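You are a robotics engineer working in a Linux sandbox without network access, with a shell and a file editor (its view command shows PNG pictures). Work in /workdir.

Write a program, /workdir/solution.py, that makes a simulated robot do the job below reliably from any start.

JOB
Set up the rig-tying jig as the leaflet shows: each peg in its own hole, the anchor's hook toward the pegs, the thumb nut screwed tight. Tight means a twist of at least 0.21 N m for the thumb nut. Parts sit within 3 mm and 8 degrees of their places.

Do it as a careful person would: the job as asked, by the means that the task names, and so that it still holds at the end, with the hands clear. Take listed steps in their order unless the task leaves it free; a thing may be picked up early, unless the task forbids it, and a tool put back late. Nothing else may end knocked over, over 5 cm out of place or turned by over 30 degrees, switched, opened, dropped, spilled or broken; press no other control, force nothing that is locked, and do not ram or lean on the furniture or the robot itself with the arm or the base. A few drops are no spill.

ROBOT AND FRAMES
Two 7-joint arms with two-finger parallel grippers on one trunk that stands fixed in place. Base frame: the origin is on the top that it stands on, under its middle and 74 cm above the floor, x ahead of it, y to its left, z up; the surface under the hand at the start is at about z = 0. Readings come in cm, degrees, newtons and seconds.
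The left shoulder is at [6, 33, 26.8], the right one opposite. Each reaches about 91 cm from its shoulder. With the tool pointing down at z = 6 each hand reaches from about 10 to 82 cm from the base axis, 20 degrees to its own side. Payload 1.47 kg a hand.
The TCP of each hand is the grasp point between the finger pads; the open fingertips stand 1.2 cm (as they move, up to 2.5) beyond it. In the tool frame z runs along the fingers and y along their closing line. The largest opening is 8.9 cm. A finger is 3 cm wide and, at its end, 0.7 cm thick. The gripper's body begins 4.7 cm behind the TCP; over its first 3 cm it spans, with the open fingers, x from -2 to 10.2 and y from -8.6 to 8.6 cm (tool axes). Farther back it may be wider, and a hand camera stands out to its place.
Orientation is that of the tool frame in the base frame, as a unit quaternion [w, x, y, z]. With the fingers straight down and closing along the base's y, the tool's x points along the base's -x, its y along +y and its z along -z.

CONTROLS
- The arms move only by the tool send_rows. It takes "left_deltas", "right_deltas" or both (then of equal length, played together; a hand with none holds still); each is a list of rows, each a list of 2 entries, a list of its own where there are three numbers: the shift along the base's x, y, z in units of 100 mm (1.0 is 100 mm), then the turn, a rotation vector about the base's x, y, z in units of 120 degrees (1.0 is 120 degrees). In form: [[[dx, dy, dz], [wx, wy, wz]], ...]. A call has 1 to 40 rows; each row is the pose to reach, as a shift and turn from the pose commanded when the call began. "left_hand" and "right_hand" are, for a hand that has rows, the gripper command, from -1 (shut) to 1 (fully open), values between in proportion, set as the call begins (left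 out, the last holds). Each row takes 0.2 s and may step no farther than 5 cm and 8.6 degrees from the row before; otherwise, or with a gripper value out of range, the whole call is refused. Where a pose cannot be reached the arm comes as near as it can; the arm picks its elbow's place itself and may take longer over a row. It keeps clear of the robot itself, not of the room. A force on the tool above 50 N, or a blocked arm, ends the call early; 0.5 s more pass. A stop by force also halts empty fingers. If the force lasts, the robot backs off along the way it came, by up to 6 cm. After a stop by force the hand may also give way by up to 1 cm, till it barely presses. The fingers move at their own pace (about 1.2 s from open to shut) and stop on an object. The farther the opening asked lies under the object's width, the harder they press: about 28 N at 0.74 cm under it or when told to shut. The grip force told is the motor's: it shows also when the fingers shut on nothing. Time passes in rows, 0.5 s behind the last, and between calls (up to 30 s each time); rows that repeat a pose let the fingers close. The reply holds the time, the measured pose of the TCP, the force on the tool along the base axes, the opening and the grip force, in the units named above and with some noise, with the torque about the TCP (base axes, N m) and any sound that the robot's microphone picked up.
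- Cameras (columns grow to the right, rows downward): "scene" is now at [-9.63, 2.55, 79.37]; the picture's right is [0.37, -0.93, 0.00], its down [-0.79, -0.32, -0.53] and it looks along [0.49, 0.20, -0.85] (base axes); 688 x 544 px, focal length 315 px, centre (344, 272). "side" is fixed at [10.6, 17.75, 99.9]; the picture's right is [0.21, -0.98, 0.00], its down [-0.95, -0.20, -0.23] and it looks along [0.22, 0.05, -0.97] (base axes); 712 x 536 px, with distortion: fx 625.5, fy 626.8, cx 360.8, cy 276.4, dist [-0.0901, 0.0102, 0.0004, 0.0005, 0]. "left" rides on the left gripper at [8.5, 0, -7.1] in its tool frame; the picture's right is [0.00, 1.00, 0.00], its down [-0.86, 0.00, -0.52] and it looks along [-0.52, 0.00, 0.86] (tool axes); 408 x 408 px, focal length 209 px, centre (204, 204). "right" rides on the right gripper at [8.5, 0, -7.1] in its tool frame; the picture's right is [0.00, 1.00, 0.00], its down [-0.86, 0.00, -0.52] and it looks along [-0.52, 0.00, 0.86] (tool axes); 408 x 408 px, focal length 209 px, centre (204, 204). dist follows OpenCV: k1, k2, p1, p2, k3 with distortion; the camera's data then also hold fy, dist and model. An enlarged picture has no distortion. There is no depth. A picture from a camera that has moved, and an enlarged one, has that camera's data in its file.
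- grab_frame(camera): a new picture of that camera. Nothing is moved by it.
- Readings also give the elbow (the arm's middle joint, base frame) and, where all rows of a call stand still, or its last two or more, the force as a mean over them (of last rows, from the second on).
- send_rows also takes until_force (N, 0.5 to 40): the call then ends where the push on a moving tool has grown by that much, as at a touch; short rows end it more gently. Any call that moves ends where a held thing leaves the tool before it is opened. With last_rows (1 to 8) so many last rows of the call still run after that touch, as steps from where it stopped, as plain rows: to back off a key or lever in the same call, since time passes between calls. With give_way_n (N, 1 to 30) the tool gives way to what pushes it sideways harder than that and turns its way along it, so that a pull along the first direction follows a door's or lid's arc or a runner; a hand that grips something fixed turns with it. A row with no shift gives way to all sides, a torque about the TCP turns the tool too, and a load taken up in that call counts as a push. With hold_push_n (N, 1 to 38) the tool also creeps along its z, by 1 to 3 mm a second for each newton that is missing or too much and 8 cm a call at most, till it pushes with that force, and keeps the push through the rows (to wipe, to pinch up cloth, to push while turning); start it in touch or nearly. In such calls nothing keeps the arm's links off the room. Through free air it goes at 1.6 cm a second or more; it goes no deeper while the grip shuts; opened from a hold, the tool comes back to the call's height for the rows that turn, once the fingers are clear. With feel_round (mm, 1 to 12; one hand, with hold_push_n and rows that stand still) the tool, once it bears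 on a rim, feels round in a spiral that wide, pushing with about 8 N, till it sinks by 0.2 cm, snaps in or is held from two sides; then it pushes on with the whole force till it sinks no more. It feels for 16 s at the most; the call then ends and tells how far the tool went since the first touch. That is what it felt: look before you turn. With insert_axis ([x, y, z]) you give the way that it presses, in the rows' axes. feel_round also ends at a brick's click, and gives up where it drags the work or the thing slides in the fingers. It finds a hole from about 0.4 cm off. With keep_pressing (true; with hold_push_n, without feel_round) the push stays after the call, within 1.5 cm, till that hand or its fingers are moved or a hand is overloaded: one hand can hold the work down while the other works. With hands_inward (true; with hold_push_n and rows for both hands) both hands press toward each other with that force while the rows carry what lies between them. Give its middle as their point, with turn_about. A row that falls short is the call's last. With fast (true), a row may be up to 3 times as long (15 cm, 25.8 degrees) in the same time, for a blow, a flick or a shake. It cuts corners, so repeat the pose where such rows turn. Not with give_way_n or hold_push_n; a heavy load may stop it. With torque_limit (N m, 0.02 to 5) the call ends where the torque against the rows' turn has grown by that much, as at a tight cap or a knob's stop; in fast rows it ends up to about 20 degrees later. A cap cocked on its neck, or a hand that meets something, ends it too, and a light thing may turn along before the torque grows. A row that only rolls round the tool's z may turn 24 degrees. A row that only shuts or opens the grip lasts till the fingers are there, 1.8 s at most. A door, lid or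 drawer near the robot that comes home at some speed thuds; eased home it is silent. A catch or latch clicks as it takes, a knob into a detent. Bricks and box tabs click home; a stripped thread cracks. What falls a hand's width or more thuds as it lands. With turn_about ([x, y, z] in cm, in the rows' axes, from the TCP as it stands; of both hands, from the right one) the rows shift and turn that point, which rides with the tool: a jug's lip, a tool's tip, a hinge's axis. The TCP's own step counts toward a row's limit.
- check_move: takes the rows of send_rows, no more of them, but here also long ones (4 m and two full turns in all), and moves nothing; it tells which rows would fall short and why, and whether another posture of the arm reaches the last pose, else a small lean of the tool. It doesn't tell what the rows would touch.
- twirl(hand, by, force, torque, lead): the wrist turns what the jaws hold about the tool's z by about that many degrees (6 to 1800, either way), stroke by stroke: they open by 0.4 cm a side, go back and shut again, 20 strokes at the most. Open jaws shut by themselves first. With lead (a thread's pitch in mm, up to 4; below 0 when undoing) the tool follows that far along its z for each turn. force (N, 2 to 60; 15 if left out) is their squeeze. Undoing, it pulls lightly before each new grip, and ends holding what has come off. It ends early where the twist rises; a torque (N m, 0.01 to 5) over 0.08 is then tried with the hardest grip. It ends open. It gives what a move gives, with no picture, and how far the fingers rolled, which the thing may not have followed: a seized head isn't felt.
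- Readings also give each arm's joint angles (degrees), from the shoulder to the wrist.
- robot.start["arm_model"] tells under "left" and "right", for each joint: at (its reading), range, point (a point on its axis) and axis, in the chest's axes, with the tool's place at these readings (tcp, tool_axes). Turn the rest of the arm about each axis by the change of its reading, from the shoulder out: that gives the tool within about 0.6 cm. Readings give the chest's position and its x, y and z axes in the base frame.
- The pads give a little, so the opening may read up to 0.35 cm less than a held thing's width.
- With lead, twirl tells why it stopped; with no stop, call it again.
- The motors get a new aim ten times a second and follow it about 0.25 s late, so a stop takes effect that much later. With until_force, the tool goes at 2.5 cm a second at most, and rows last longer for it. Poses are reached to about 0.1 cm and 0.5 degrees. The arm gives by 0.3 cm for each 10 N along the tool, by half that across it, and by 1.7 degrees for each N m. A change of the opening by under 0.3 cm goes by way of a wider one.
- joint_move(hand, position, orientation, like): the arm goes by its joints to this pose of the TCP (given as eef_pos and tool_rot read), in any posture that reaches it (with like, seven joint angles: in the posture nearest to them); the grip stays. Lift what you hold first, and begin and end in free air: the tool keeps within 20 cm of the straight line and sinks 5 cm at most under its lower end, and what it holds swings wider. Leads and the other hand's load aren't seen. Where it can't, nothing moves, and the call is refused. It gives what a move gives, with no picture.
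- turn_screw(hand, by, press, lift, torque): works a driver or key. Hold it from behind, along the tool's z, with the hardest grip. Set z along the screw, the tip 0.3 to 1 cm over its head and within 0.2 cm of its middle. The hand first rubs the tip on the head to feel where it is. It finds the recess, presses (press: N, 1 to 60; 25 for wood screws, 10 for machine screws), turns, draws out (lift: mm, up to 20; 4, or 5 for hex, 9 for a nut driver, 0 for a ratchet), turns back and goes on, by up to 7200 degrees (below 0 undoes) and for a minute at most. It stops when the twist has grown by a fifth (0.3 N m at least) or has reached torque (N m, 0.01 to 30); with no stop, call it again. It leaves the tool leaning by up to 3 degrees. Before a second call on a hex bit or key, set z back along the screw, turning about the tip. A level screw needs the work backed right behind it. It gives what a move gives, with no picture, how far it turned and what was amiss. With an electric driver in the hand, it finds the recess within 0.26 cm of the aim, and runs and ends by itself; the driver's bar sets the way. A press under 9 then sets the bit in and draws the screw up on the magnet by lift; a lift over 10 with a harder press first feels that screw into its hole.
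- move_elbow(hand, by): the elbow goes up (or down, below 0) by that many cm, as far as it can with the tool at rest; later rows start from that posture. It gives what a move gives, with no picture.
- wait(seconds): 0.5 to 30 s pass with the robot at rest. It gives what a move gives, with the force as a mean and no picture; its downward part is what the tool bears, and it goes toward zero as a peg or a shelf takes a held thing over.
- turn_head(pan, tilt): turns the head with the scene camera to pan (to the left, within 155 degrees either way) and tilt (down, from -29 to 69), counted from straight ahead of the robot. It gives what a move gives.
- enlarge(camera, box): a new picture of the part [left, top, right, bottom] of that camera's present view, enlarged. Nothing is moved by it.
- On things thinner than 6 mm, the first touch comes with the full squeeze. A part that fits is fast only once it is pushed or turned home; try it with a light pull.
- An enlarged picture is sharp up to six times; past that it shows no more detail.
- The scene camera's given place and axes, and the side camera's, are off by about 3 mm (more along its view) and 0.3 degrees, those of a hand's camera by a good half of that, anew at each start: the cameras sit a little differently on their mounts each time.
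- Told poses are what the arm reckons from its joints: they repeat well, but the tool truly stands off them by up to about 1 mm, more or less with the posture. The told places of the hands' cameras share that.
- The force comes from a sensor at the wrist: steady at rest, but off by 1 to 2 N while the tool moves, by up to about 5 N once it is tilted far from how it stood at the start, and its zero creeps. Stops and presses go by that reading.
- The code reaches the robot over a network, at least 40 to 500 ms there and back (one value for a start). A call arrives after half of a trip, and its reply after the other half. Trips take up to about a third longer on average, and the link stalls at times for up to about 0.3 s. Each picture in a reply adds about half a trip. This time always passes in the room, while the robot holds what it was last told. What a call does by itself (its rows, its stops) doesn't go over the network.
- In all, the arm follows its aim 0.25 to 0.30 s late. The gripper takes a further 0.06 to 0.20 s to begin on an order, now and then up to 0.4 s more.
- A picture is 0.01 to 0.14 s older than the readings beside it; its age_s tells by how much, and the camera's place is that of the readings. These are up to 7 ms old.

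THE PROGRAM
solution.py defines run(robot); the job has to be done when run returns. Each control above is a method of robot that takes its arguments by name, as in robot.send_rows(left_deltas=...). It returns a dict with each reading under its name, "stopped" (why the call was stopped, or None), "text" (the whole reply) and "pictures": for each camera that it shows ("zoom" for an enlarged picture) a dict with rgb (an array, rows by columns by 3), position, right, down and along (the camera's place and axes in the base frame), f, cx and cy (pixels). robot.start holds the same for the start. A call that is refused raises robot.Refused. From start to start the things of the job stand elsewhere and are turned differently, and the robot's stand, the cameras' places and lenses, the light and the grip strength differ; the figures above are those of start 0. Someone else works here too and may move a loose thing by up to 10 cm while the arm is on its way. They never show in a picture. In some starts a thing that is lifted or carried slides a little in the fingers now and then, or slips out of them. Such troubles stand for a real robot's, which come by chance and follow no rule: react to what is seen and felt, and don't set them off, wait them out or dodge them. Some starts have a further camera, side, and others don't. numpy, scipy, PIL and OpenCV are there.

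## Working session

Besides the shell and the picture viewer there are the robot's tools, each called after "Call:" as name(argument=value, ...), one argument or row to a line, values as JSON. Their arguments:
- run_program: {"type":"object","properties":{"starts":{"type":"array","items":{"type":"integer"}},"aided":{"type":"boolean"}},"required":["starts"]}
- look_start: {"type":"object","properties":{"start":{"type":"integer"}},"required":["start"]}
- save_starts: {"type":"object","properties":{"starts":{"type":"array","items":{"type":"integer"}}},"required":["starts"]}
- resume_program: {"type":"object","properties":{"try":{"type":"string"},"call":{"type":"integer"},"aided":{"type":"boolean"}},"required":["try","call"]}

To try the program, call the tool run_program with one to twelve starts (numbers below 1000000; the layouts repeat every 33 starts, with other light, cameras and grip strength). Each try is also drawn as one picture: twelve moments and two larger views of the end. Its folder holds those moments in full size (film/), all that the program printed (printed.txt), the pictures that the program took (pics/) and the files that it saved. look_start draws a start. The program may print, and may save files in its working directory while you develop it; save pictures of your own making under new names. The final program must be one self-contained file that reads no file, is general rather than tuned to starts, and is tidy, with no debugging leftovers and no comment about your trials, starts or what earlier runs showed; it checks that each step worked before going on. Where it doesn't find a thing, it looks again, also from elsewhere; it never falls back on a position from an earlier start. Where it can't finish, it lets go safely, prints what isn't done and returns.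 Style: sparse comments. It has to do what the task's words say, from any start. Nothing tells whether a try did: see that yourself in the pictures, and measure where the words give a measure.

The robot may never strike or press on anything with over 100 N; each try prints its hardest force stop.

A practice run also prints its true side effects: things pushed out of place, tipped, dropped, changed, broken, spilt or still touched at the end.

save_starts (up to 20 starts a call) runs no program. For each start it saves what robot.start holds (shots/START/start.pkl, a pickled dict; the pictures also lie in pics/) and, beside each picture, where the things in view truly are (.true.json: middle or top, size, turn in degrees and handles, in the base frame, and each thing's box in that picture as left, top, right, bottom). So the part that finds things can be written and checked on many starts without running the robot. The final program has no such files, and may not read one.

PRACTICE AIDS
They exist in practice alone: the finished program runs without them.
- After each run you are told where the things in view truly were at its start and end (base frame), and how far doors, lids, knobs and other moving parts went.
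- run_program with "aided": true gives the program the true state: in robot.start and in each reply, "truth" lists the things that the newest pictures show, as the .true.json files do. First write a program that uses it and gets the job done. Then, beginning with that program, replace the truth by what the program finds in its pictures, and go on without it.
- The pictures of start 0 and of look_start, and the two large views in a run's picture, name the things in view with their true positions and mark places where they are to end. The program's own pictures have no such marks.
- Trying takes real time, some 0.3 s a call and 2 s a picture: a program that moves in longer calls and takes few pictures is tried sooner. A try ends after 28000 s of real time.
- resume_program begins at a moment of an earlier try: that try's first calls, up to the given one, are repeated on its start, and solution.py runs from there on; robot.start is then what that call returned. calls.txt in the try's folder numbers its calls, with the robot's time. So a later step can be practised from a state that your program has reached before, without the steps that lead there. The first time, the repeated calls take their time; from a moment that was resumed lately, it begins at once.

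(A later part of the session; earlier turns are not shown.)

```bash
cd /workdir && wc -l src/*.py && cat src/a_base.py src/b_arm.py src/c_kit.py
```

```text
  158 src/a_base.py
  128 src/b_arm.py
  241 src/c_kit.py
  198 src/d_rig.py
  394 src/e_see.py
  197 src/f_plan.py
  238 src/g_eyes.py
  310 src/h_job.py
 1864 total
"""Sets up the rig-tying jig after its leaflet. Lengths in cm, angles in degrees, poses as 4x4 matrices."""
import copy
import heapq
import itertools
from collections import Counter
from contextlib import suppress
from functools import cache, cached_property
from types import SimpleNamespace

import cv2
import numpy as np
from numpy.lib.stride_tricks import sliding_window_view
from scipy.sparse import csr_matrix
from scipy.spatial.transform import Rotation

X, Y, Z = np.eye(3)
HANDS = ("left", "right")


class Trouble(Exception):
    """A step did not work out; it may be tried again."""


class Impasse(Trouble):
    """A move can't be made that way."""


# ---------------------------------------------------------------- geometry

def unit(v):
    return v / np.maximum(np.linalg.norm(v, axis=-1, keepdims=True), 1e-12)


def shift(x=0.0, y=0.0, z=0.0):
    pose = np.eye(4)
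    pose[:3, 3] = x, y, z
    return pose


def turn(axis, angle, about=(0.0, 0.0, 0.0)):
    """Turn(s) about a line; angle may be an array."""
    a = np.radians(np.asarray(angle, float))[..., None, None]
    k = np.cross(np.eye(3), axis)
    rot = np.eye(3) + np.sin(a) * k + (1 - np.cos(a)) * (k @ k)
    pose = np.zeros(rot.shape[:-2] + (4, 4))
    pose[..., :3, :3], pose[..., :3, 3], pose[..., 3, 3] = rot, about - rot @ about, 1
    return pose


def frame(point, z, x):
    """The pose at point with this z axis and its x axis as near to x as can be."""
    z = unit(np.asarray(z, float))
    y = unit(np.cross(z, x))
    pose = np.eye(4)
    pose[:3] = np.column_stack([np.cross(y, z), y, z, point])
    return pose


def nudge(pose, step, about):
    """Shifts a pose by step[:3] and turns it about a point by the vector step[3:] (radians)."""
    move = np.eye(4)
    move[:3, :3] = Rotation.from_rotvec(step[3:6]).as_matrix()
    move[:3, 3] = about - move[:3, :3] @ about + step[:3]
    return move @ pose


def carry(pose, points):
    return np.asarray(points) @ np.swapaxes(pose[..., :3, :3], -1, -2) + (
        pose[..., None, :3, 3] if np.ndim(points) > 1 else pose[..., :3, 3])


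def inverse(pose):
    return np.linalg.inv(pose)


def angle_between(a, b):
    return np.degrees(np.arccos(np.clip(np.sum(unit(a) * unit(b), -1), -1, 1)))


def turn_between(a, b):
    return Rotation.from_matrix(b[:3, :3] @ a[:3, :3].T).as_rotvec(degrees=True)


def apart(a, b):
    """Distance and angle between two poses."""
    return np.array([np.linalg.norm(a[:3, 3] - b[:3, 3]), np.linalg.norm(turn_between(a, b))])


def heading(v):
    return np.degrees(np.arctan2(v[..., 1], v[..., 0]))


def wrap(angle, period=360.0):
    return (angle + period / 2) % period - period / 2


def balls(start, end, radius, count):
    return np.column_stack([np.linspace(start, end, count), np.full(count, radius)])


DOWN = turn(Y, 180)


def box(size, middle, paint=None):
    return SimpleNamespace(pose=shift(*middle), half=np.array(size) / 2, round=False, paint=paint)


def rod(radius, start, end, paint=None):
    """A cylinder between two points, or between two heights on the z axis."""
    start, end = (np.array(p, float) if np.ndim(p) else p * Z for p in (start, end))
    half = np.array([radius, radius, np.linalg.norm(end - start) / 2])
    return SimpleNamespace(pose=frame((start + end) / 2, end - start, [1, 0.01, 0.01]), half=half, round=True, paint=paint)


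def moved(solids, pose):
    return [SimpleNamespace(**{**vars(solid), "pose": pose @ solid.pose}) for solid in solids]


def distance(solid, points):
    """Signed distance from a solid."""
    local = (points - solid.pose[:3, 3]) @ solid.pose[:3, :3]
    if solid.round:
        out = np.stack([np.hypot(local[..., 0], local[..., 1]), np.abs(local[..., 2])], -1) - solid.half[1:]
    else:
        out = np.abs(local) - solid.half
    return np.linalg.norm(np.maximum(out, 0), axis=-1) + np.minimum(out.max(-1), 0)


def solid_gap(group, solids, enough=3.0):
    """Least gap between each set of balls (..., n, 4) and the solids, told up to enough."""
    flat = group.reshape(-1, 4)
    gap = np.full(len(flat), enough)
    for solid in solids:
        extent = np.abs(solid.pose[:3, :3]) @ solid.half + enough
        near = np.flatnonzero(flat[:, 2] - flat[:, 3] < solid.pose[2, 3] + extent[2])
        near = near[(np.abs(flat[near, :2] - solid.pose[:2, 3]) < extent[:2] + flat[near, 3:]).all(1)]
        gap[near] = np.minimum(gap[near], distance(solid, flat[near, :3]) - flat[near, 3])
    return gap.reshape(group.shape[:-1]).min(-1)


def hidden(points, eye, solids, skin=0.02):
    """Which points lie in or behind a solid, seen from eye (one place, or one for each point)."""
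    covered = np.zeros(points.shape[:-1], bool)
    for solid in solids:
        start = (points - solid.pose[:3, 3]) @ solid.pose[:3, :3]
        way = (eye - points) @ solid.pose[:3, :3] + 1e-9
        half = solid.half - skin
        first, second = (-half - start) / way, (half - start) / way
        enter, leave = np.minimum(first, second), np.maximum(first, second)
        if solid.round:
            a = np.sum(way[..., :2] ** 2, -1)
            b = np.sum(way[..., :2] * start[..., :2], -1) / a
            root = np.sqrt(np.maximum(b * b - (np.sum(start[..., :2] ** 2, -1) - half[0] ** 2) / a, 0))
            enter[..., 0], leave[..., 0] = -b - root, -b + root
        covered |= np.maximum(enter.max(-1), 0) < np.minimum(leave.min(-1), 1)
    return covered


# ---------------------------------------------------------------- the robot's body

HOME = np.array([0.0, 0, 0, 90, 0, 90, 0])
# Balls (x, y, z, radius) round the right arm's links in the posture HOME, from its shoulder.
LINK_BALLS = (
    np.array([[0, 0, -26.8, 6.4], [0, 0, -23, 5.7], [0, 0, -19, 5.2], [0, 0, -15.5, 4.8], [0, 0, -12, 4.5]]),
    np.vstack([balls([0, -1, -8], [0, -2.5, 0], 4.8, 3), [[0, 2.5, 0, 4.8]]]),
    np.vstack([balls([0, 5, 0], [0, 8.5, 0], 4.9, 2), balls([0, 8.5, 4], [0, 8.5, 12], 4.7, 3),
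               balls([0, 5, 12.5], [0, 0, 12.5], 4.8, 2), [[0, 0, 17, 4.7]]]),
    np.vstack([balls([0.5, 0.5, 21.5], [5.2, 3, 29.3], 4.6, 3), [[5.2, -1.5, 29.3, 4.5]]]),
    np.vstack([balls([5.2, -6.5, 29.3], [13, -7, 37], 4.4, 3), balls([14.5, -3, 37], [16, 1.5, 37], 4.5, 2),
               [[22, 0, 37, 4.3]]]),
    np.vstack([balls([26, 0, 37], [29, 0, 37], 4.3, 2), balls([31, -5, 37], [39.5, -7, 37], 3.6, 3)]),
    np.vstack([[[39.5, -1, 37, 3.9], [43, 0, 37, 4.3]], balls([47.1, 0, 38.5], [47.1, 0, 32], 4.1, 3)]),
)
MAST = np.vstack([[[0, 0, 0, 5.2], [0, 0, 4, 4.5], [4, 0, 9, 3.2]], balls([-1, 0, 9], [-8, 0, 75], 3.0, 18)])
# Coarse balls round the hand, in the tool frame.
HAND_BALLS = np.vstack([
    [[0, 0, -16.5, 4.1], [8.9, 0, -8.2, 2.4], [5.5, 0, -10.5, 1.5], [-4.5, 0, -10, 2.7]],
    balls([0, -2, -12.5], [0, 2, -12.5], 3.8, 2), balls([0, -2.8, -7.8], [0, 2.8, -7.8], 3.6, 3),
    balls([0, -5.8, -5], [0, 5.8, -5], 1.7, 2), balls([0, -2.6, -2.5], [0, 2.6, -2.5], 2.0, 2),
    balls([0, -1.6, 0.9], [0, 1.6, 0.9], 1.9, 2)])
FULL_OPENING = 8.9


def finger_tip(opening):
    """How far the fingertips stand beyond the TCP; the fingers swing on links 5.5 cm long."""
    return np.sqrt(5.5 ** 2 - (opening / 2 - 0.85) ** 2) - 2.96


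@cache
def hand_points(opening):
    """Fine balls round the hand at this opening, in the tool frame; the fingers' come first."""
    tip, inner = finger_tip(opening), opening / 2
    finger = [[x, inner + 0.35, tip - z, 0.35] for x in np.linspace(-1.25, 1.25, 5) for z in (0.35, 1, 1.8, 2.7, 3.6)]
    finger += [[x, inner + 0.9, tip - z, 0.45] for x in (-0.4, 0.4) for z in (1.2, 2, 3, 4)]
    finger += [[x, inner + 1.1, tip - 4.6, 0.7] for x in (-0.8, 0.8)]
    finger += [[0, inner + 1.1 + y, tip - 4.6 - z, 0.9] for y, z in ((1, 1), (2.2, 2), (3.3, 2.8))]
    finger = np.array(finger)
    body = [[x, y, -5.9, 1.2] for x in (-1.5, 1.5) for y in np.linspace(-4.2, 4.2, 5)]
    body += [[x, y, z, 0.5] for x, z in ((7.6, -7.9), (9.4, -7.2), (10.2, -8.6)) for y in (-0.9, 0.9)]
    body += [[-5.2, y, z, 0.5] for y in (-1.4, 1.4) for z in (-8.7, -11.4)]
    return np.vstack([finger, finger * [1, -1, 1, 1], body, HAND_BALLS[[0, 2, 4, 5, 6, 7, 8]]])


def ball_gap(a, b):
    """Least gap between the sets of balls a (..., n, 4) and b (..., m, 4)."""
    apart = np.linalg.norm(a[..., :, None, :3] - b[..., None, :, :3], axis=-1)
    return (apart - a[..., :, None, 3] - b[..., None, :, 3]).min((-1, -2))


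def carry_balls(pose, group):
    centres = carry(pose, group[:, :3])
    return np.concatenate([centres, np.broadcast_to(group[:, 3:], centres.shape[:-1] + (1,))], -1)


class Arm:
    """Kinematics and shape of one arm."""

    def __init__(self, start, hand):
        model = start["arm_model"][hand]
        self.range = np.array(model["range"])
        self.axis = unit(np.array(model["axis"]))
        self.point = np.array(model["point"]) + start["chest position"]
        tool = frame(np.add(model["tcp"], start["chest position"]), model["tool_axes"][2], model["tool_axes"][0])
        links = self.links(2 * HOME - model["at"])
        self.axis = np.array([link[:3, :3] @ a for link, a in zip(links, self.axis)])
        self.point = np.array([carry(link, p) for link, p in zip(links, self.point)])
        self.tool = links[7] @ tool
        self.shoulder = self.point[1]
        self.side = 1 if hand == "right" else -1
        self.shape = [group * [1, self.side, 1, 1] + np.append(self.shoulder, 0) for group in LINK_BALLS]
        self.shape.append(carry_balls(self.tool, HAND_BALLS))

    def links(self, joints):
        moved = [np.broadcast_to(np.eye(4), np.shape(joints)[:-1] + (4, 4))]
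        for i in range(7):
            moved.append(moved[-1] @ turn(self.axis[i], joints[..., i] - HOME[i], self.point[i]))
        return moved

    def pose(self, joints):
        return self.links(joints)[7] @ self.tool

    def body(self, joints):
        return [carry_balls(link, group) for link, group in zip(self.links(joints), self.shape)]

    def slack(self, joints):
        return np.minimum(joints - self.range[:, 0], self.range[:, 1] - joints).min(-1)

    def postures(self, pose, rolls=np.arange(-168.0, 169, 6)):
        """All joint angles that give this tool pose, at these angles of the last joint."""
        sixth = pose @ inverse(self.tool) @ turn(self.axis[6], -rolls, self.point[6])
        wrist = carry(sixth, self.point[5]) - self.shoulder
        upper, fore = (self.point[3] - self.shoulder)[::2], (self.point[5] - self.point[3])[::2]
        a, b = np.linalg.norm(upper), np.linalg.norm(fore)
        bend = (np.sum(wrist ** 2, -1) - a * a - b * b) / (2 * a * b)
        elbow = np.degrees(np.arccos(np.clip(bend, -1, 1)) - np.arccos(upper @ fore / a / b))
        fourth = turn(self.axis[3], elbow, self.point[3])
        reach, along = unit(carry(fourth, self.point[5]) - self.shoulder), unit(wrist)
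        forearm = fourth[:, :3, :3] @ X
        c = np.sum(forearm * reach, -1)
        normal = unit(forearm - c[:, None] * reach)
        hinge = sixth[:, :3, :3] @ Y
        lean = np.sum(hinge * along, -1)
        first = unit(hinge - lean[:, None] * along)
        swivel = -c * lean / np.sqrt(np.maximum((1 - c * c) * (1 - lean * lean), 1e-12))
        valid = (np.abs(bend) < 1) & (np.abs(swivel) < 1)
        found = []
        for way, flip in itertools.product((1, -1), repeat=2):
            n = swivel[:, None] * first + way * np.sqrt(np.maximum(1 - swivel ** 2, 0))[:, None] * np.cross(along, first)
            third = np.stack([along, n, np.cross(along, n)], -1) @ np.stack([reach, normal, np.cross(reach, normal)], -2)
            rest = np.swapaxes(third @ fourth[:, :3, :3], 1, 2) @ sixth[:, :3, :3]
            joints = np.degrees(np.column_stack([
                self.side * np.arctan2(flip * third[:, 1, 2], flip * third[:, 0, 2]),
                flip * np.arccos(np.clip(third[:, 2, 2], -1, 1)),
                self.side * np.arctan2(flip * third[:, 2, 1], -flip * third[:, 2, 0]), np.radians(elbow),
                self.side * np.arctan2(rest[:, 2, 1], rest[:, 1, 1]), np.arctan2(rest[:, 0, 2], rest[:, 0, 0]),
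                np.radians(rolls)])) + HOME * [1, 1, 1, 1, 1, 1, 0]
            joints[:, 5] = wrap(joints[:, 5])
            found.append(joints[valid & (self.slack(joints) > 0)])
        return np.vstack(found)

    def own_gap(self, body):
        trunk = np.concatenate(body[:3], -2)
        gaps = [ball_gap(np.concatenate(body[5:], -2), trunk), ball_gap(np.concatenate(body[6:], -2), body[3]),
                ball_gap(body[7], body[4]), ball_gap(np.concatenate(body[3:5], -2), np.concatenate(body[:2], -2)),
                ball_gap(body[7][..., 1:, :], body[5]) + 1.5, ball_gap(body[2][..., 2:, :], body[0]) + 1.5]
        return np.min(gaps, 0)


# ---------------------------------------------------------------- the kit

# The jig's frame lies on the table under the plate's middle; x runs from the anchor to the spindle.
MAT_TOP, PLATE_TOP, SPINDLE_TOP, TENON = 1.2, 3.2, 7.2, 1.2
ANCHOR_X, GUIDE_X, SPINDLE_X = -15.8, 9.6, 14.6
HOLES = [(x, y) for y in (2.8, -2.8) for x in -12.0 + 3.6 * np.arange(6)]
THREAD_LEAD, TIGHT = 1.25, 0.21
BOARD = box((68, 32, MAT_TOP), (0, 5, MAT_TOP / 2))
PLATE = box((36, 11.6, PLATE_TOP - MAT_TOP), (0, 0, (PLATE_TOP + MAT_TOP) / 2))
SPINDLE = rod(0.4, (SPINDLE_X, 0, PLATE_TOP), (SPINDLE_X, 0, SPINDLE_TOP))
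RACK = box((9.8, 15.2, 1.4), (-26.1, -0.5, 1.9))
STANDS = [rod(1.1, (7, 12, MAT_TOP), (7, 12, 2.1)), rod(1.5, (23.5, -5.5, MAT_TOP), (23.5, -5.5, 2.1))]
SUPPORTS = [box((400, 400, 10), (0, 0, -5)), BOARD, PLATE, RACK, *STANDS,
            box((3.6, 3.6, 1.4), (-7, 12, 1.9)), box((3.6, 3.6, 1.4), (-13.5, 12, 1.9)),
            box((37.6, 13.2, 0.6), (0, 0, 1.5))]
SPARE_PEG = rod(0.9, (-29, -0.5, 2.6), (-29, -0.5, 5.9))
LEAFLET = moved([box((50, 20, 36), (0, 10, 18))], shift(0, 22, 0) @ turn(X, -32))[0]
WALL = box((400, 10, 200), (0, 46, 100))
UPRIGHT, OVER = np.eye(4), turn(Y, 180)
ON_BACK, ON_SIDES = turn(Y, -90), [turn(X, 90), turn(X, -90)]


def rims(solid, spacing):
    """Points along a solid's sharp edges, each with its piece of edge as a vector."""
    if solid.round:
        count = int(np.clip(2 * np.pi * solid.half[0] / spacing, 12, 48)) // 4 * 4
        ring = turn(Z, np.arange(count) * 360 / count)[:, :3]
        points = np.vstack([(ring[..., 0] + end * Z) * solid.half for end in (-1, 1)])
        pieces = np.vstack([ring[..., 1]] * 2) * 2 * np.pi * solid.half[0] / count
    else:
        points, pieces = [], []
        for axis, a, b in itertools.product(range(3), (-1, 1), (-1, 1)):
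            count = int(np.clip(2 * solid.half[axis] / spacing, 2, 60))
            points += [np.roll([t, a, b], axis) * solid.half for t in (np.arange(count) + 0.5) * 2 / count - 1]
            pieces += [np.eye(3)[axis] * 2 * solid.half[axis] / count] * count
    return carry(solid.pose, points), np.array(pieces) @ solid.pose[:3, :3].T


def skin(solid, spacing=0.35):
    """Points spread over a solid's surface, each with its piece of surface as a normal vector."""
    counts = np.ceil(2 * solid.half / spacing).astype(int)
    cell = 2 * solid.half / counts
    lines = [(np.arange(count) + 0.5) * step - half for count, step, half in zip(counts, cell, solid.half)]
    points, normals = [], []
    for axis, side in itertools.product([2] if solid.round else range(3), (-1, 1)):
        face = np.array(list(itertools.product(*[[side * solid.half[i]] if i == axis else lines[i] for i in range(3)])))
        face = face[np.hypot(face[:, 0], face[:, 1]) < (solid.half[0] - 0.04 if solid.round else np.inf)]
        points.append(face)
        normals.append(np.tile(side * np.eye(3)[axis] * cell.prod() / cell[axis], (len(face), 1)))
    if solid.round:
        ring = turn(Z, np.linspace(0, 360, 3 * counts[0], endpoint=False))[:, :3, 0]
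        points += [ring * solid.half + z * Z for z in lines[2]]
        normals += [ring * 2 * np.pi * solid.half[0] / len(ring) * cell[2]] * counts[2]
    return carry(solid.pose, np.vstack(points)), np.vstack(normals) @ solid.pose[:3, :3].T


class Shape:
    """The edges and painted faces of a set of solids; a later solid paints over an earlier one."""

    def __init__(self, solids, spacing=0.25):
        self.solids = solids
        self.edge, pieces = map(np.vstack, zip(*[rims(solid, spacing) for solid in solids]))
        self.height = self.edge[:, 2].max()
        self.middle = Z * self.height / 2
        self.radius = np.linalg.norm(self.edge - self.middle, axis=1).max()
        cores = []
        for solid in solids:
            count = int(np.round(2 * solid.half[2] / spacing)) * solid.round
            for share, side in itertools.product((np.arange(count) + 0.5) * 2 / max(count, 1) - 1, (-1, 1)):
                way = solid.pose[:3, 2] * solid.half[2]
                cores.append([*(solid.pose[:3, 3] + share * way), *(2 * way / count), side * solid.half[0]])
        self.cores = np.array(cores).reshape(-1, 7)
        self.pieces = np.vstack([pieces, self.cores[:, 3:6]])
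        self.faces = {}
        for i, solid in enumerate(solids):
            if solid.paint:
                face = np.hstack(skin(solid))
                for later in solids[i + 1:]:
                    face = face[distance(later, face[:, :3]) > 0.01]
                self.faces[solid.paint] = np.vstack([self.faces.get(solid.paint, face[:0]), face])

    def outline(self, poses, view, cover=()):
        """Edge points in the shape's frame, their pixels, the edges' normals there and their visible lengths."""
        eye = carry(inverse(poses), view.eye)[..., None, :]
        core, along, radius = self.cores[:, :3], unit(self.cores[:, 3:6]), self.cores[:, 6:]
        across = np.cross(along, eye - core)
        lean = np.clip(radius / np.maximum(np.linalg.norm(across, axis=-1, keepdims=True), 1e-6), -1, 1)
        flank = core + radius * (unit(across) * np.sqrt(1 - lean ** 2) + np.cross(unit(across), along) * lean)
        points = np.concatenate([np.broadcast_to(self.edge, flank.shape[:-2] + self.edge.shape), flank], -2)
        placed = carry(poses, points)
        pixels = view.pixels(placed)
        way = view.pixels(carry(poses, points + self.pieces)) - pixels
        shown = view.shows(pixels) & ~hidden(points, eye, self.solids) & ~hidden(placed, view.eye, cover)
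        length = np.linalg.norm(way, axis=-1) / view.scale(placed) * shown
        return points, pixels, unit(way[..., ::-1] * [1, -1]), length

    def patches(self, paint, poses, view, cover=()):
        """Pixels of the faces with this paint, and their visible areas; metal shows its colour only from above."""
        spots, normals = self.faces[paint][:, :3], self.faces[paint][:, 3:]
        eye = carry(inverse(poses), view.eye)[..., None, :]
        placed = carry(poses, spots)
        pixels = view.pixels(placed)
        area = np.maximum(np.sum(normals * unit(eye - spots), -1), 0) * view.shows(pixels)
        area *= ~hidden(np.broadcast_to(spots, placed.shape), eye, self.solids) & ~hidden(placed, view.eye, cover)
        if paint in ("steel", "brass"):
            area *= np.where(poses[..., 2, :3] @ unit(normals).T > 0.5, 1, 0.3 * (paint == "brass"))
        return pixels, area * np.clip(25 / np.linalg.norm(normals, axis=1).sum(), 1.5, 7)


class Kind(Shape):
    """A kind of part, its frame at its foot with z up as fitted. A pinch is a point, a closing line, a width and a cost."""

    def __init__(self, name, solids, pinches, rests, turns=0, depth=1.0, squeeze=1.0):
        super().__init__(solids)
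        self.name, self.rests, self.depth, self.squeeze = name, rests, depth, squeeze
        self.pinches = [(np.array(point, float), axis, width, cost) for point, axis, width, cost in pinches]
        self.round = turns == 0
        self.twins = turn(Z, np.arange(0, 360, 360 / (turns or 24)))
        self.flat = self.height < 0.4
        self.reversible = self.round and not any(rest is OVER for rest in rests)

    def lowest(self, poses):
        return (poses[..., 2, :3] @ self.edge.T).min(-1) + poses[..., 2, 3]

    def nearest(self, pose, other):
        """Of the poses that look like this one, the nearest to another."""
        if self.reversible and pose[:3, 2] @ other[:3, 2] < 0:
            pose = pose @ turn(Y, 180, self.middle)
        if self.round:
            return frame(pose[:3, 3], pose[:3, 2], np.cross(other[:3, 1], pose[:3, 2]) + 1e-6)
        return max(pose @ self.twins, key=lambda twin: np.sum(twin[:3, :3] * other[:3, :3]))


def peg(colour):
    solids = [rod(0.4, 0.15, 1.23, colour), rod(0.7, 1.23, 2.2, colour), rod(0.46, 2.38, 2.73, colour),
              rod(0.7, 2.94, 4.46, colour), rod(0.28, 0, 0.15)]
    pinches = [((0, 0, 3.7), Y, 1.4, 0), ((0, 0, 1.7), Y, 1.4, 2), ((0, 0, 2.23), Z, 4.5, 3)]
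    return Kind(f"{colour} peg", solids, pinches, [UPRIGHT, ON_BACK, OVER], depth=1.5)


def washer(name, radius, thickness, paint):
    solids = [rod(radius, 0, thickness, paint), rod(0.53, 0, thickness)]
    return Kind(name, solids, [((0, 0, thickness / 2), Y, 2 * radius, 0)], [UPRIGHT], depth=0.5, squeeze=0.45)


PEGS = {colour: peg(colour) for colour in ("red", "yellow", "blue")}
ANCHOR = Kind(
    "anchor",
    [box((1.35, 1.35, 1.24), (0, 0, 0.62)), box((1.96, 1.96, 3.04), (0, 0, 2.76), "steel"),
     rod(0.2, (1, 0, 2.55), (1.78, 0, 2.55), "brass"), rod(0.2, (1.78, 0, 2.57), (2.08, 0, 2.92), "brass"),
     rod(0.2, (2.1, 0, 2.92), (2.1, 0, 3.64), "brass")],
    [((0, 0, 3.2), Y, 2.0, 0), ((0, 0, 1.9), Y, 2.0, 1.5), ((0.65, 0, 3.25), X, 3.3, 2), ((0, 0, 2.14), Z, 4.3, 3)],
    [UPRIGHT, ON_BACK, *ON_SIDES, OVER], turns=1, depth=1.2)
GUIDE = Kind(
    "guide",
    [box((0.97, 0.97, 1.22), (0, 0, 0.61), "black"), box((1.56, 1.56, 2.38), (0, 0, 2.41), "black"),
     rod(0.74, (-0.2, 0, 4.33), (0.2, 0, 4.33), "white"), rod(0.41, (-0.2, 0, 4.33), (0.2, 0, 4.33))],
    [((0, 0, z), axis, 1.6, cost) for z, cost in ((2.8, 0), (2.0, 1.5)) for axis in (X, Y)],
    [UPRIGHT, ON_BACK, ON_SIDES[0]], turns=2, depth=0.8)
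FELT = washer("felt pad", 2.0, 0.3, "red")
DISC = washer("brake disc", 1.6, 0.2, "steel")
SPOOL = Kind(
    "spool",
    [rod(2.7, 0, 0.2, "black"), rod(2.55, 0.2, 2.0), rod(2.7, 2.0, 2.2, "black"), rod(2.2, 0, 2.2, "green"),
     rod(0.9, 0, 2.2, "black"), rod(0.55, 0, 2.2)],
    [((0, 0, 1.1), Y, 5.4, 0), ((0, 0, 1.1), Z, 2.2, 3)], [UPRIGHT, ON_BACK], depth=1.2)
NUT = Kind(
    "thumb nut", [rod(0.7, 0, 0.5), rod(1.48, 0.5, 1.5, "brass"), rod(0.43, 0, 1.5)],
    [((0, 0, 1.0), Y, 3.0, 0), ((0, 0, 1.25), Y, 3.0, 1), ((0, 0, 0.75), Y, 3.0, 1), ((0, 0, 0.75), Z, 1.5, 3)], [UPRIGHT, ON_BACK, OVER], depth=0.8)
JIG = Shape([PLATE, SPINDLE, box((1.47, 1.47, 0.2), (ANCHOR_X, 0, PLATE_TOP - 0.1)),
             box((1.07, 1.07, 0.2), (GUIDE_X, 0, PLATE_TOP - 0.1)),
             *[rod(0.43, (x, y, PLATE_TOP - 0.1), (x, y, PLATE_TOP)) for x, y in HOLES]])


def seats(pegs):
    """The steps in the leaflet's order: what goes where, and at what height its foot meets the jig."""
    sunk = PLATE_TOP - TENON
    steps = [(ANCHOR, ANCHOR_X, 0, sunk), (GUIDE, GUIDE_X, 0, sunk)]
    steps += [(PEGS[colour], x, y, sunk) for (x, y), colour in sorted(pegs.items())]
    height = PLATE_TOP
    for kind in (FELT, SPOOL, DISC, NUT):
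        steps.append((kind, SPINDLE_X, 0, height))
        height += kind.height
    return [SimpleNamespace(kind=kind, pose=shift(x, y, z), entry=PLATE_TOP if z == sunk else SPINDLE_TOP,
                            filled=False, tight=kind is not NUT, misses=0) for kind, x, y, z in steps]


class Bench:
    """Where the jig and the parts are believed to be."""

    def __init__(self):
        self.jig = None
        self.seats = []
        self.loose = []

    def missing(self, kind):
        """How many parts of a kind are neither fitted nor found."""
        return (sum(seat.kind is kind and not seat.filled for seat in self.seats)
                - sum(part.kind is kind for part in self.loose))

    def fitted(self):
        return [SimpleNamespace(kind=seat.kind, pose=self.jig @ seat.pose) for seat in self.seats if seat.filled]

    def forget(self, part):
        self.loose = [other for other in self.loose if other is not part]

    def supports(self, margin=0.0):
        solids = moved(SUPPORTS, self.jig)
        for solid in solids:
            solid.half = solid.half + [margin, margin, 0]
        return solids

    def things(self, but=None):
        solids = moved([SPINDLE, SPARE_PEG, LEAFLET], self.jig)
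        for part in self.loose + self.fitted():
            if part is not but:
                solids += moved([solid for solid in part.kind.solids if solid.half.max() > 0.3], part.pose)
        return solids

    def room(self):
        """What an arm on its way keeps clear of."""
        low = box((400, 400, 20), (0, 0, SPINDLE_TOP + 0.3 - 10))
        if self.jig is None:
            return [low, box((40, 400, 28), (66, 0, 14))]
        return [low] + moved([LEAFLET, WALL], self.jig)

    def height(self, points):
        """Height of the surface under these points."""
        local = carry(inverse(self.jig), points)
        height = np.zeros(local.shape[:-1])
        for solid in SUPPORTS[1:-1]:
            level = np.concatenate([local[..., :2], np.full_like(local[..., :1], solid.pose[2, 3])], -1)
            height = np.maximum(height, (distance(solid, level) < 0) * (solid.pose[2, 3] + solid.half[2]))
        return height

    def within(self, points):
        """Which points lie where a loose part may be."""
        local = carry(inverse(self.jig), points)
        return (np.abs(local[..., 0]) < 60) & (local[..., 1] < 22.5) & (points[..., 0] > -5)
```

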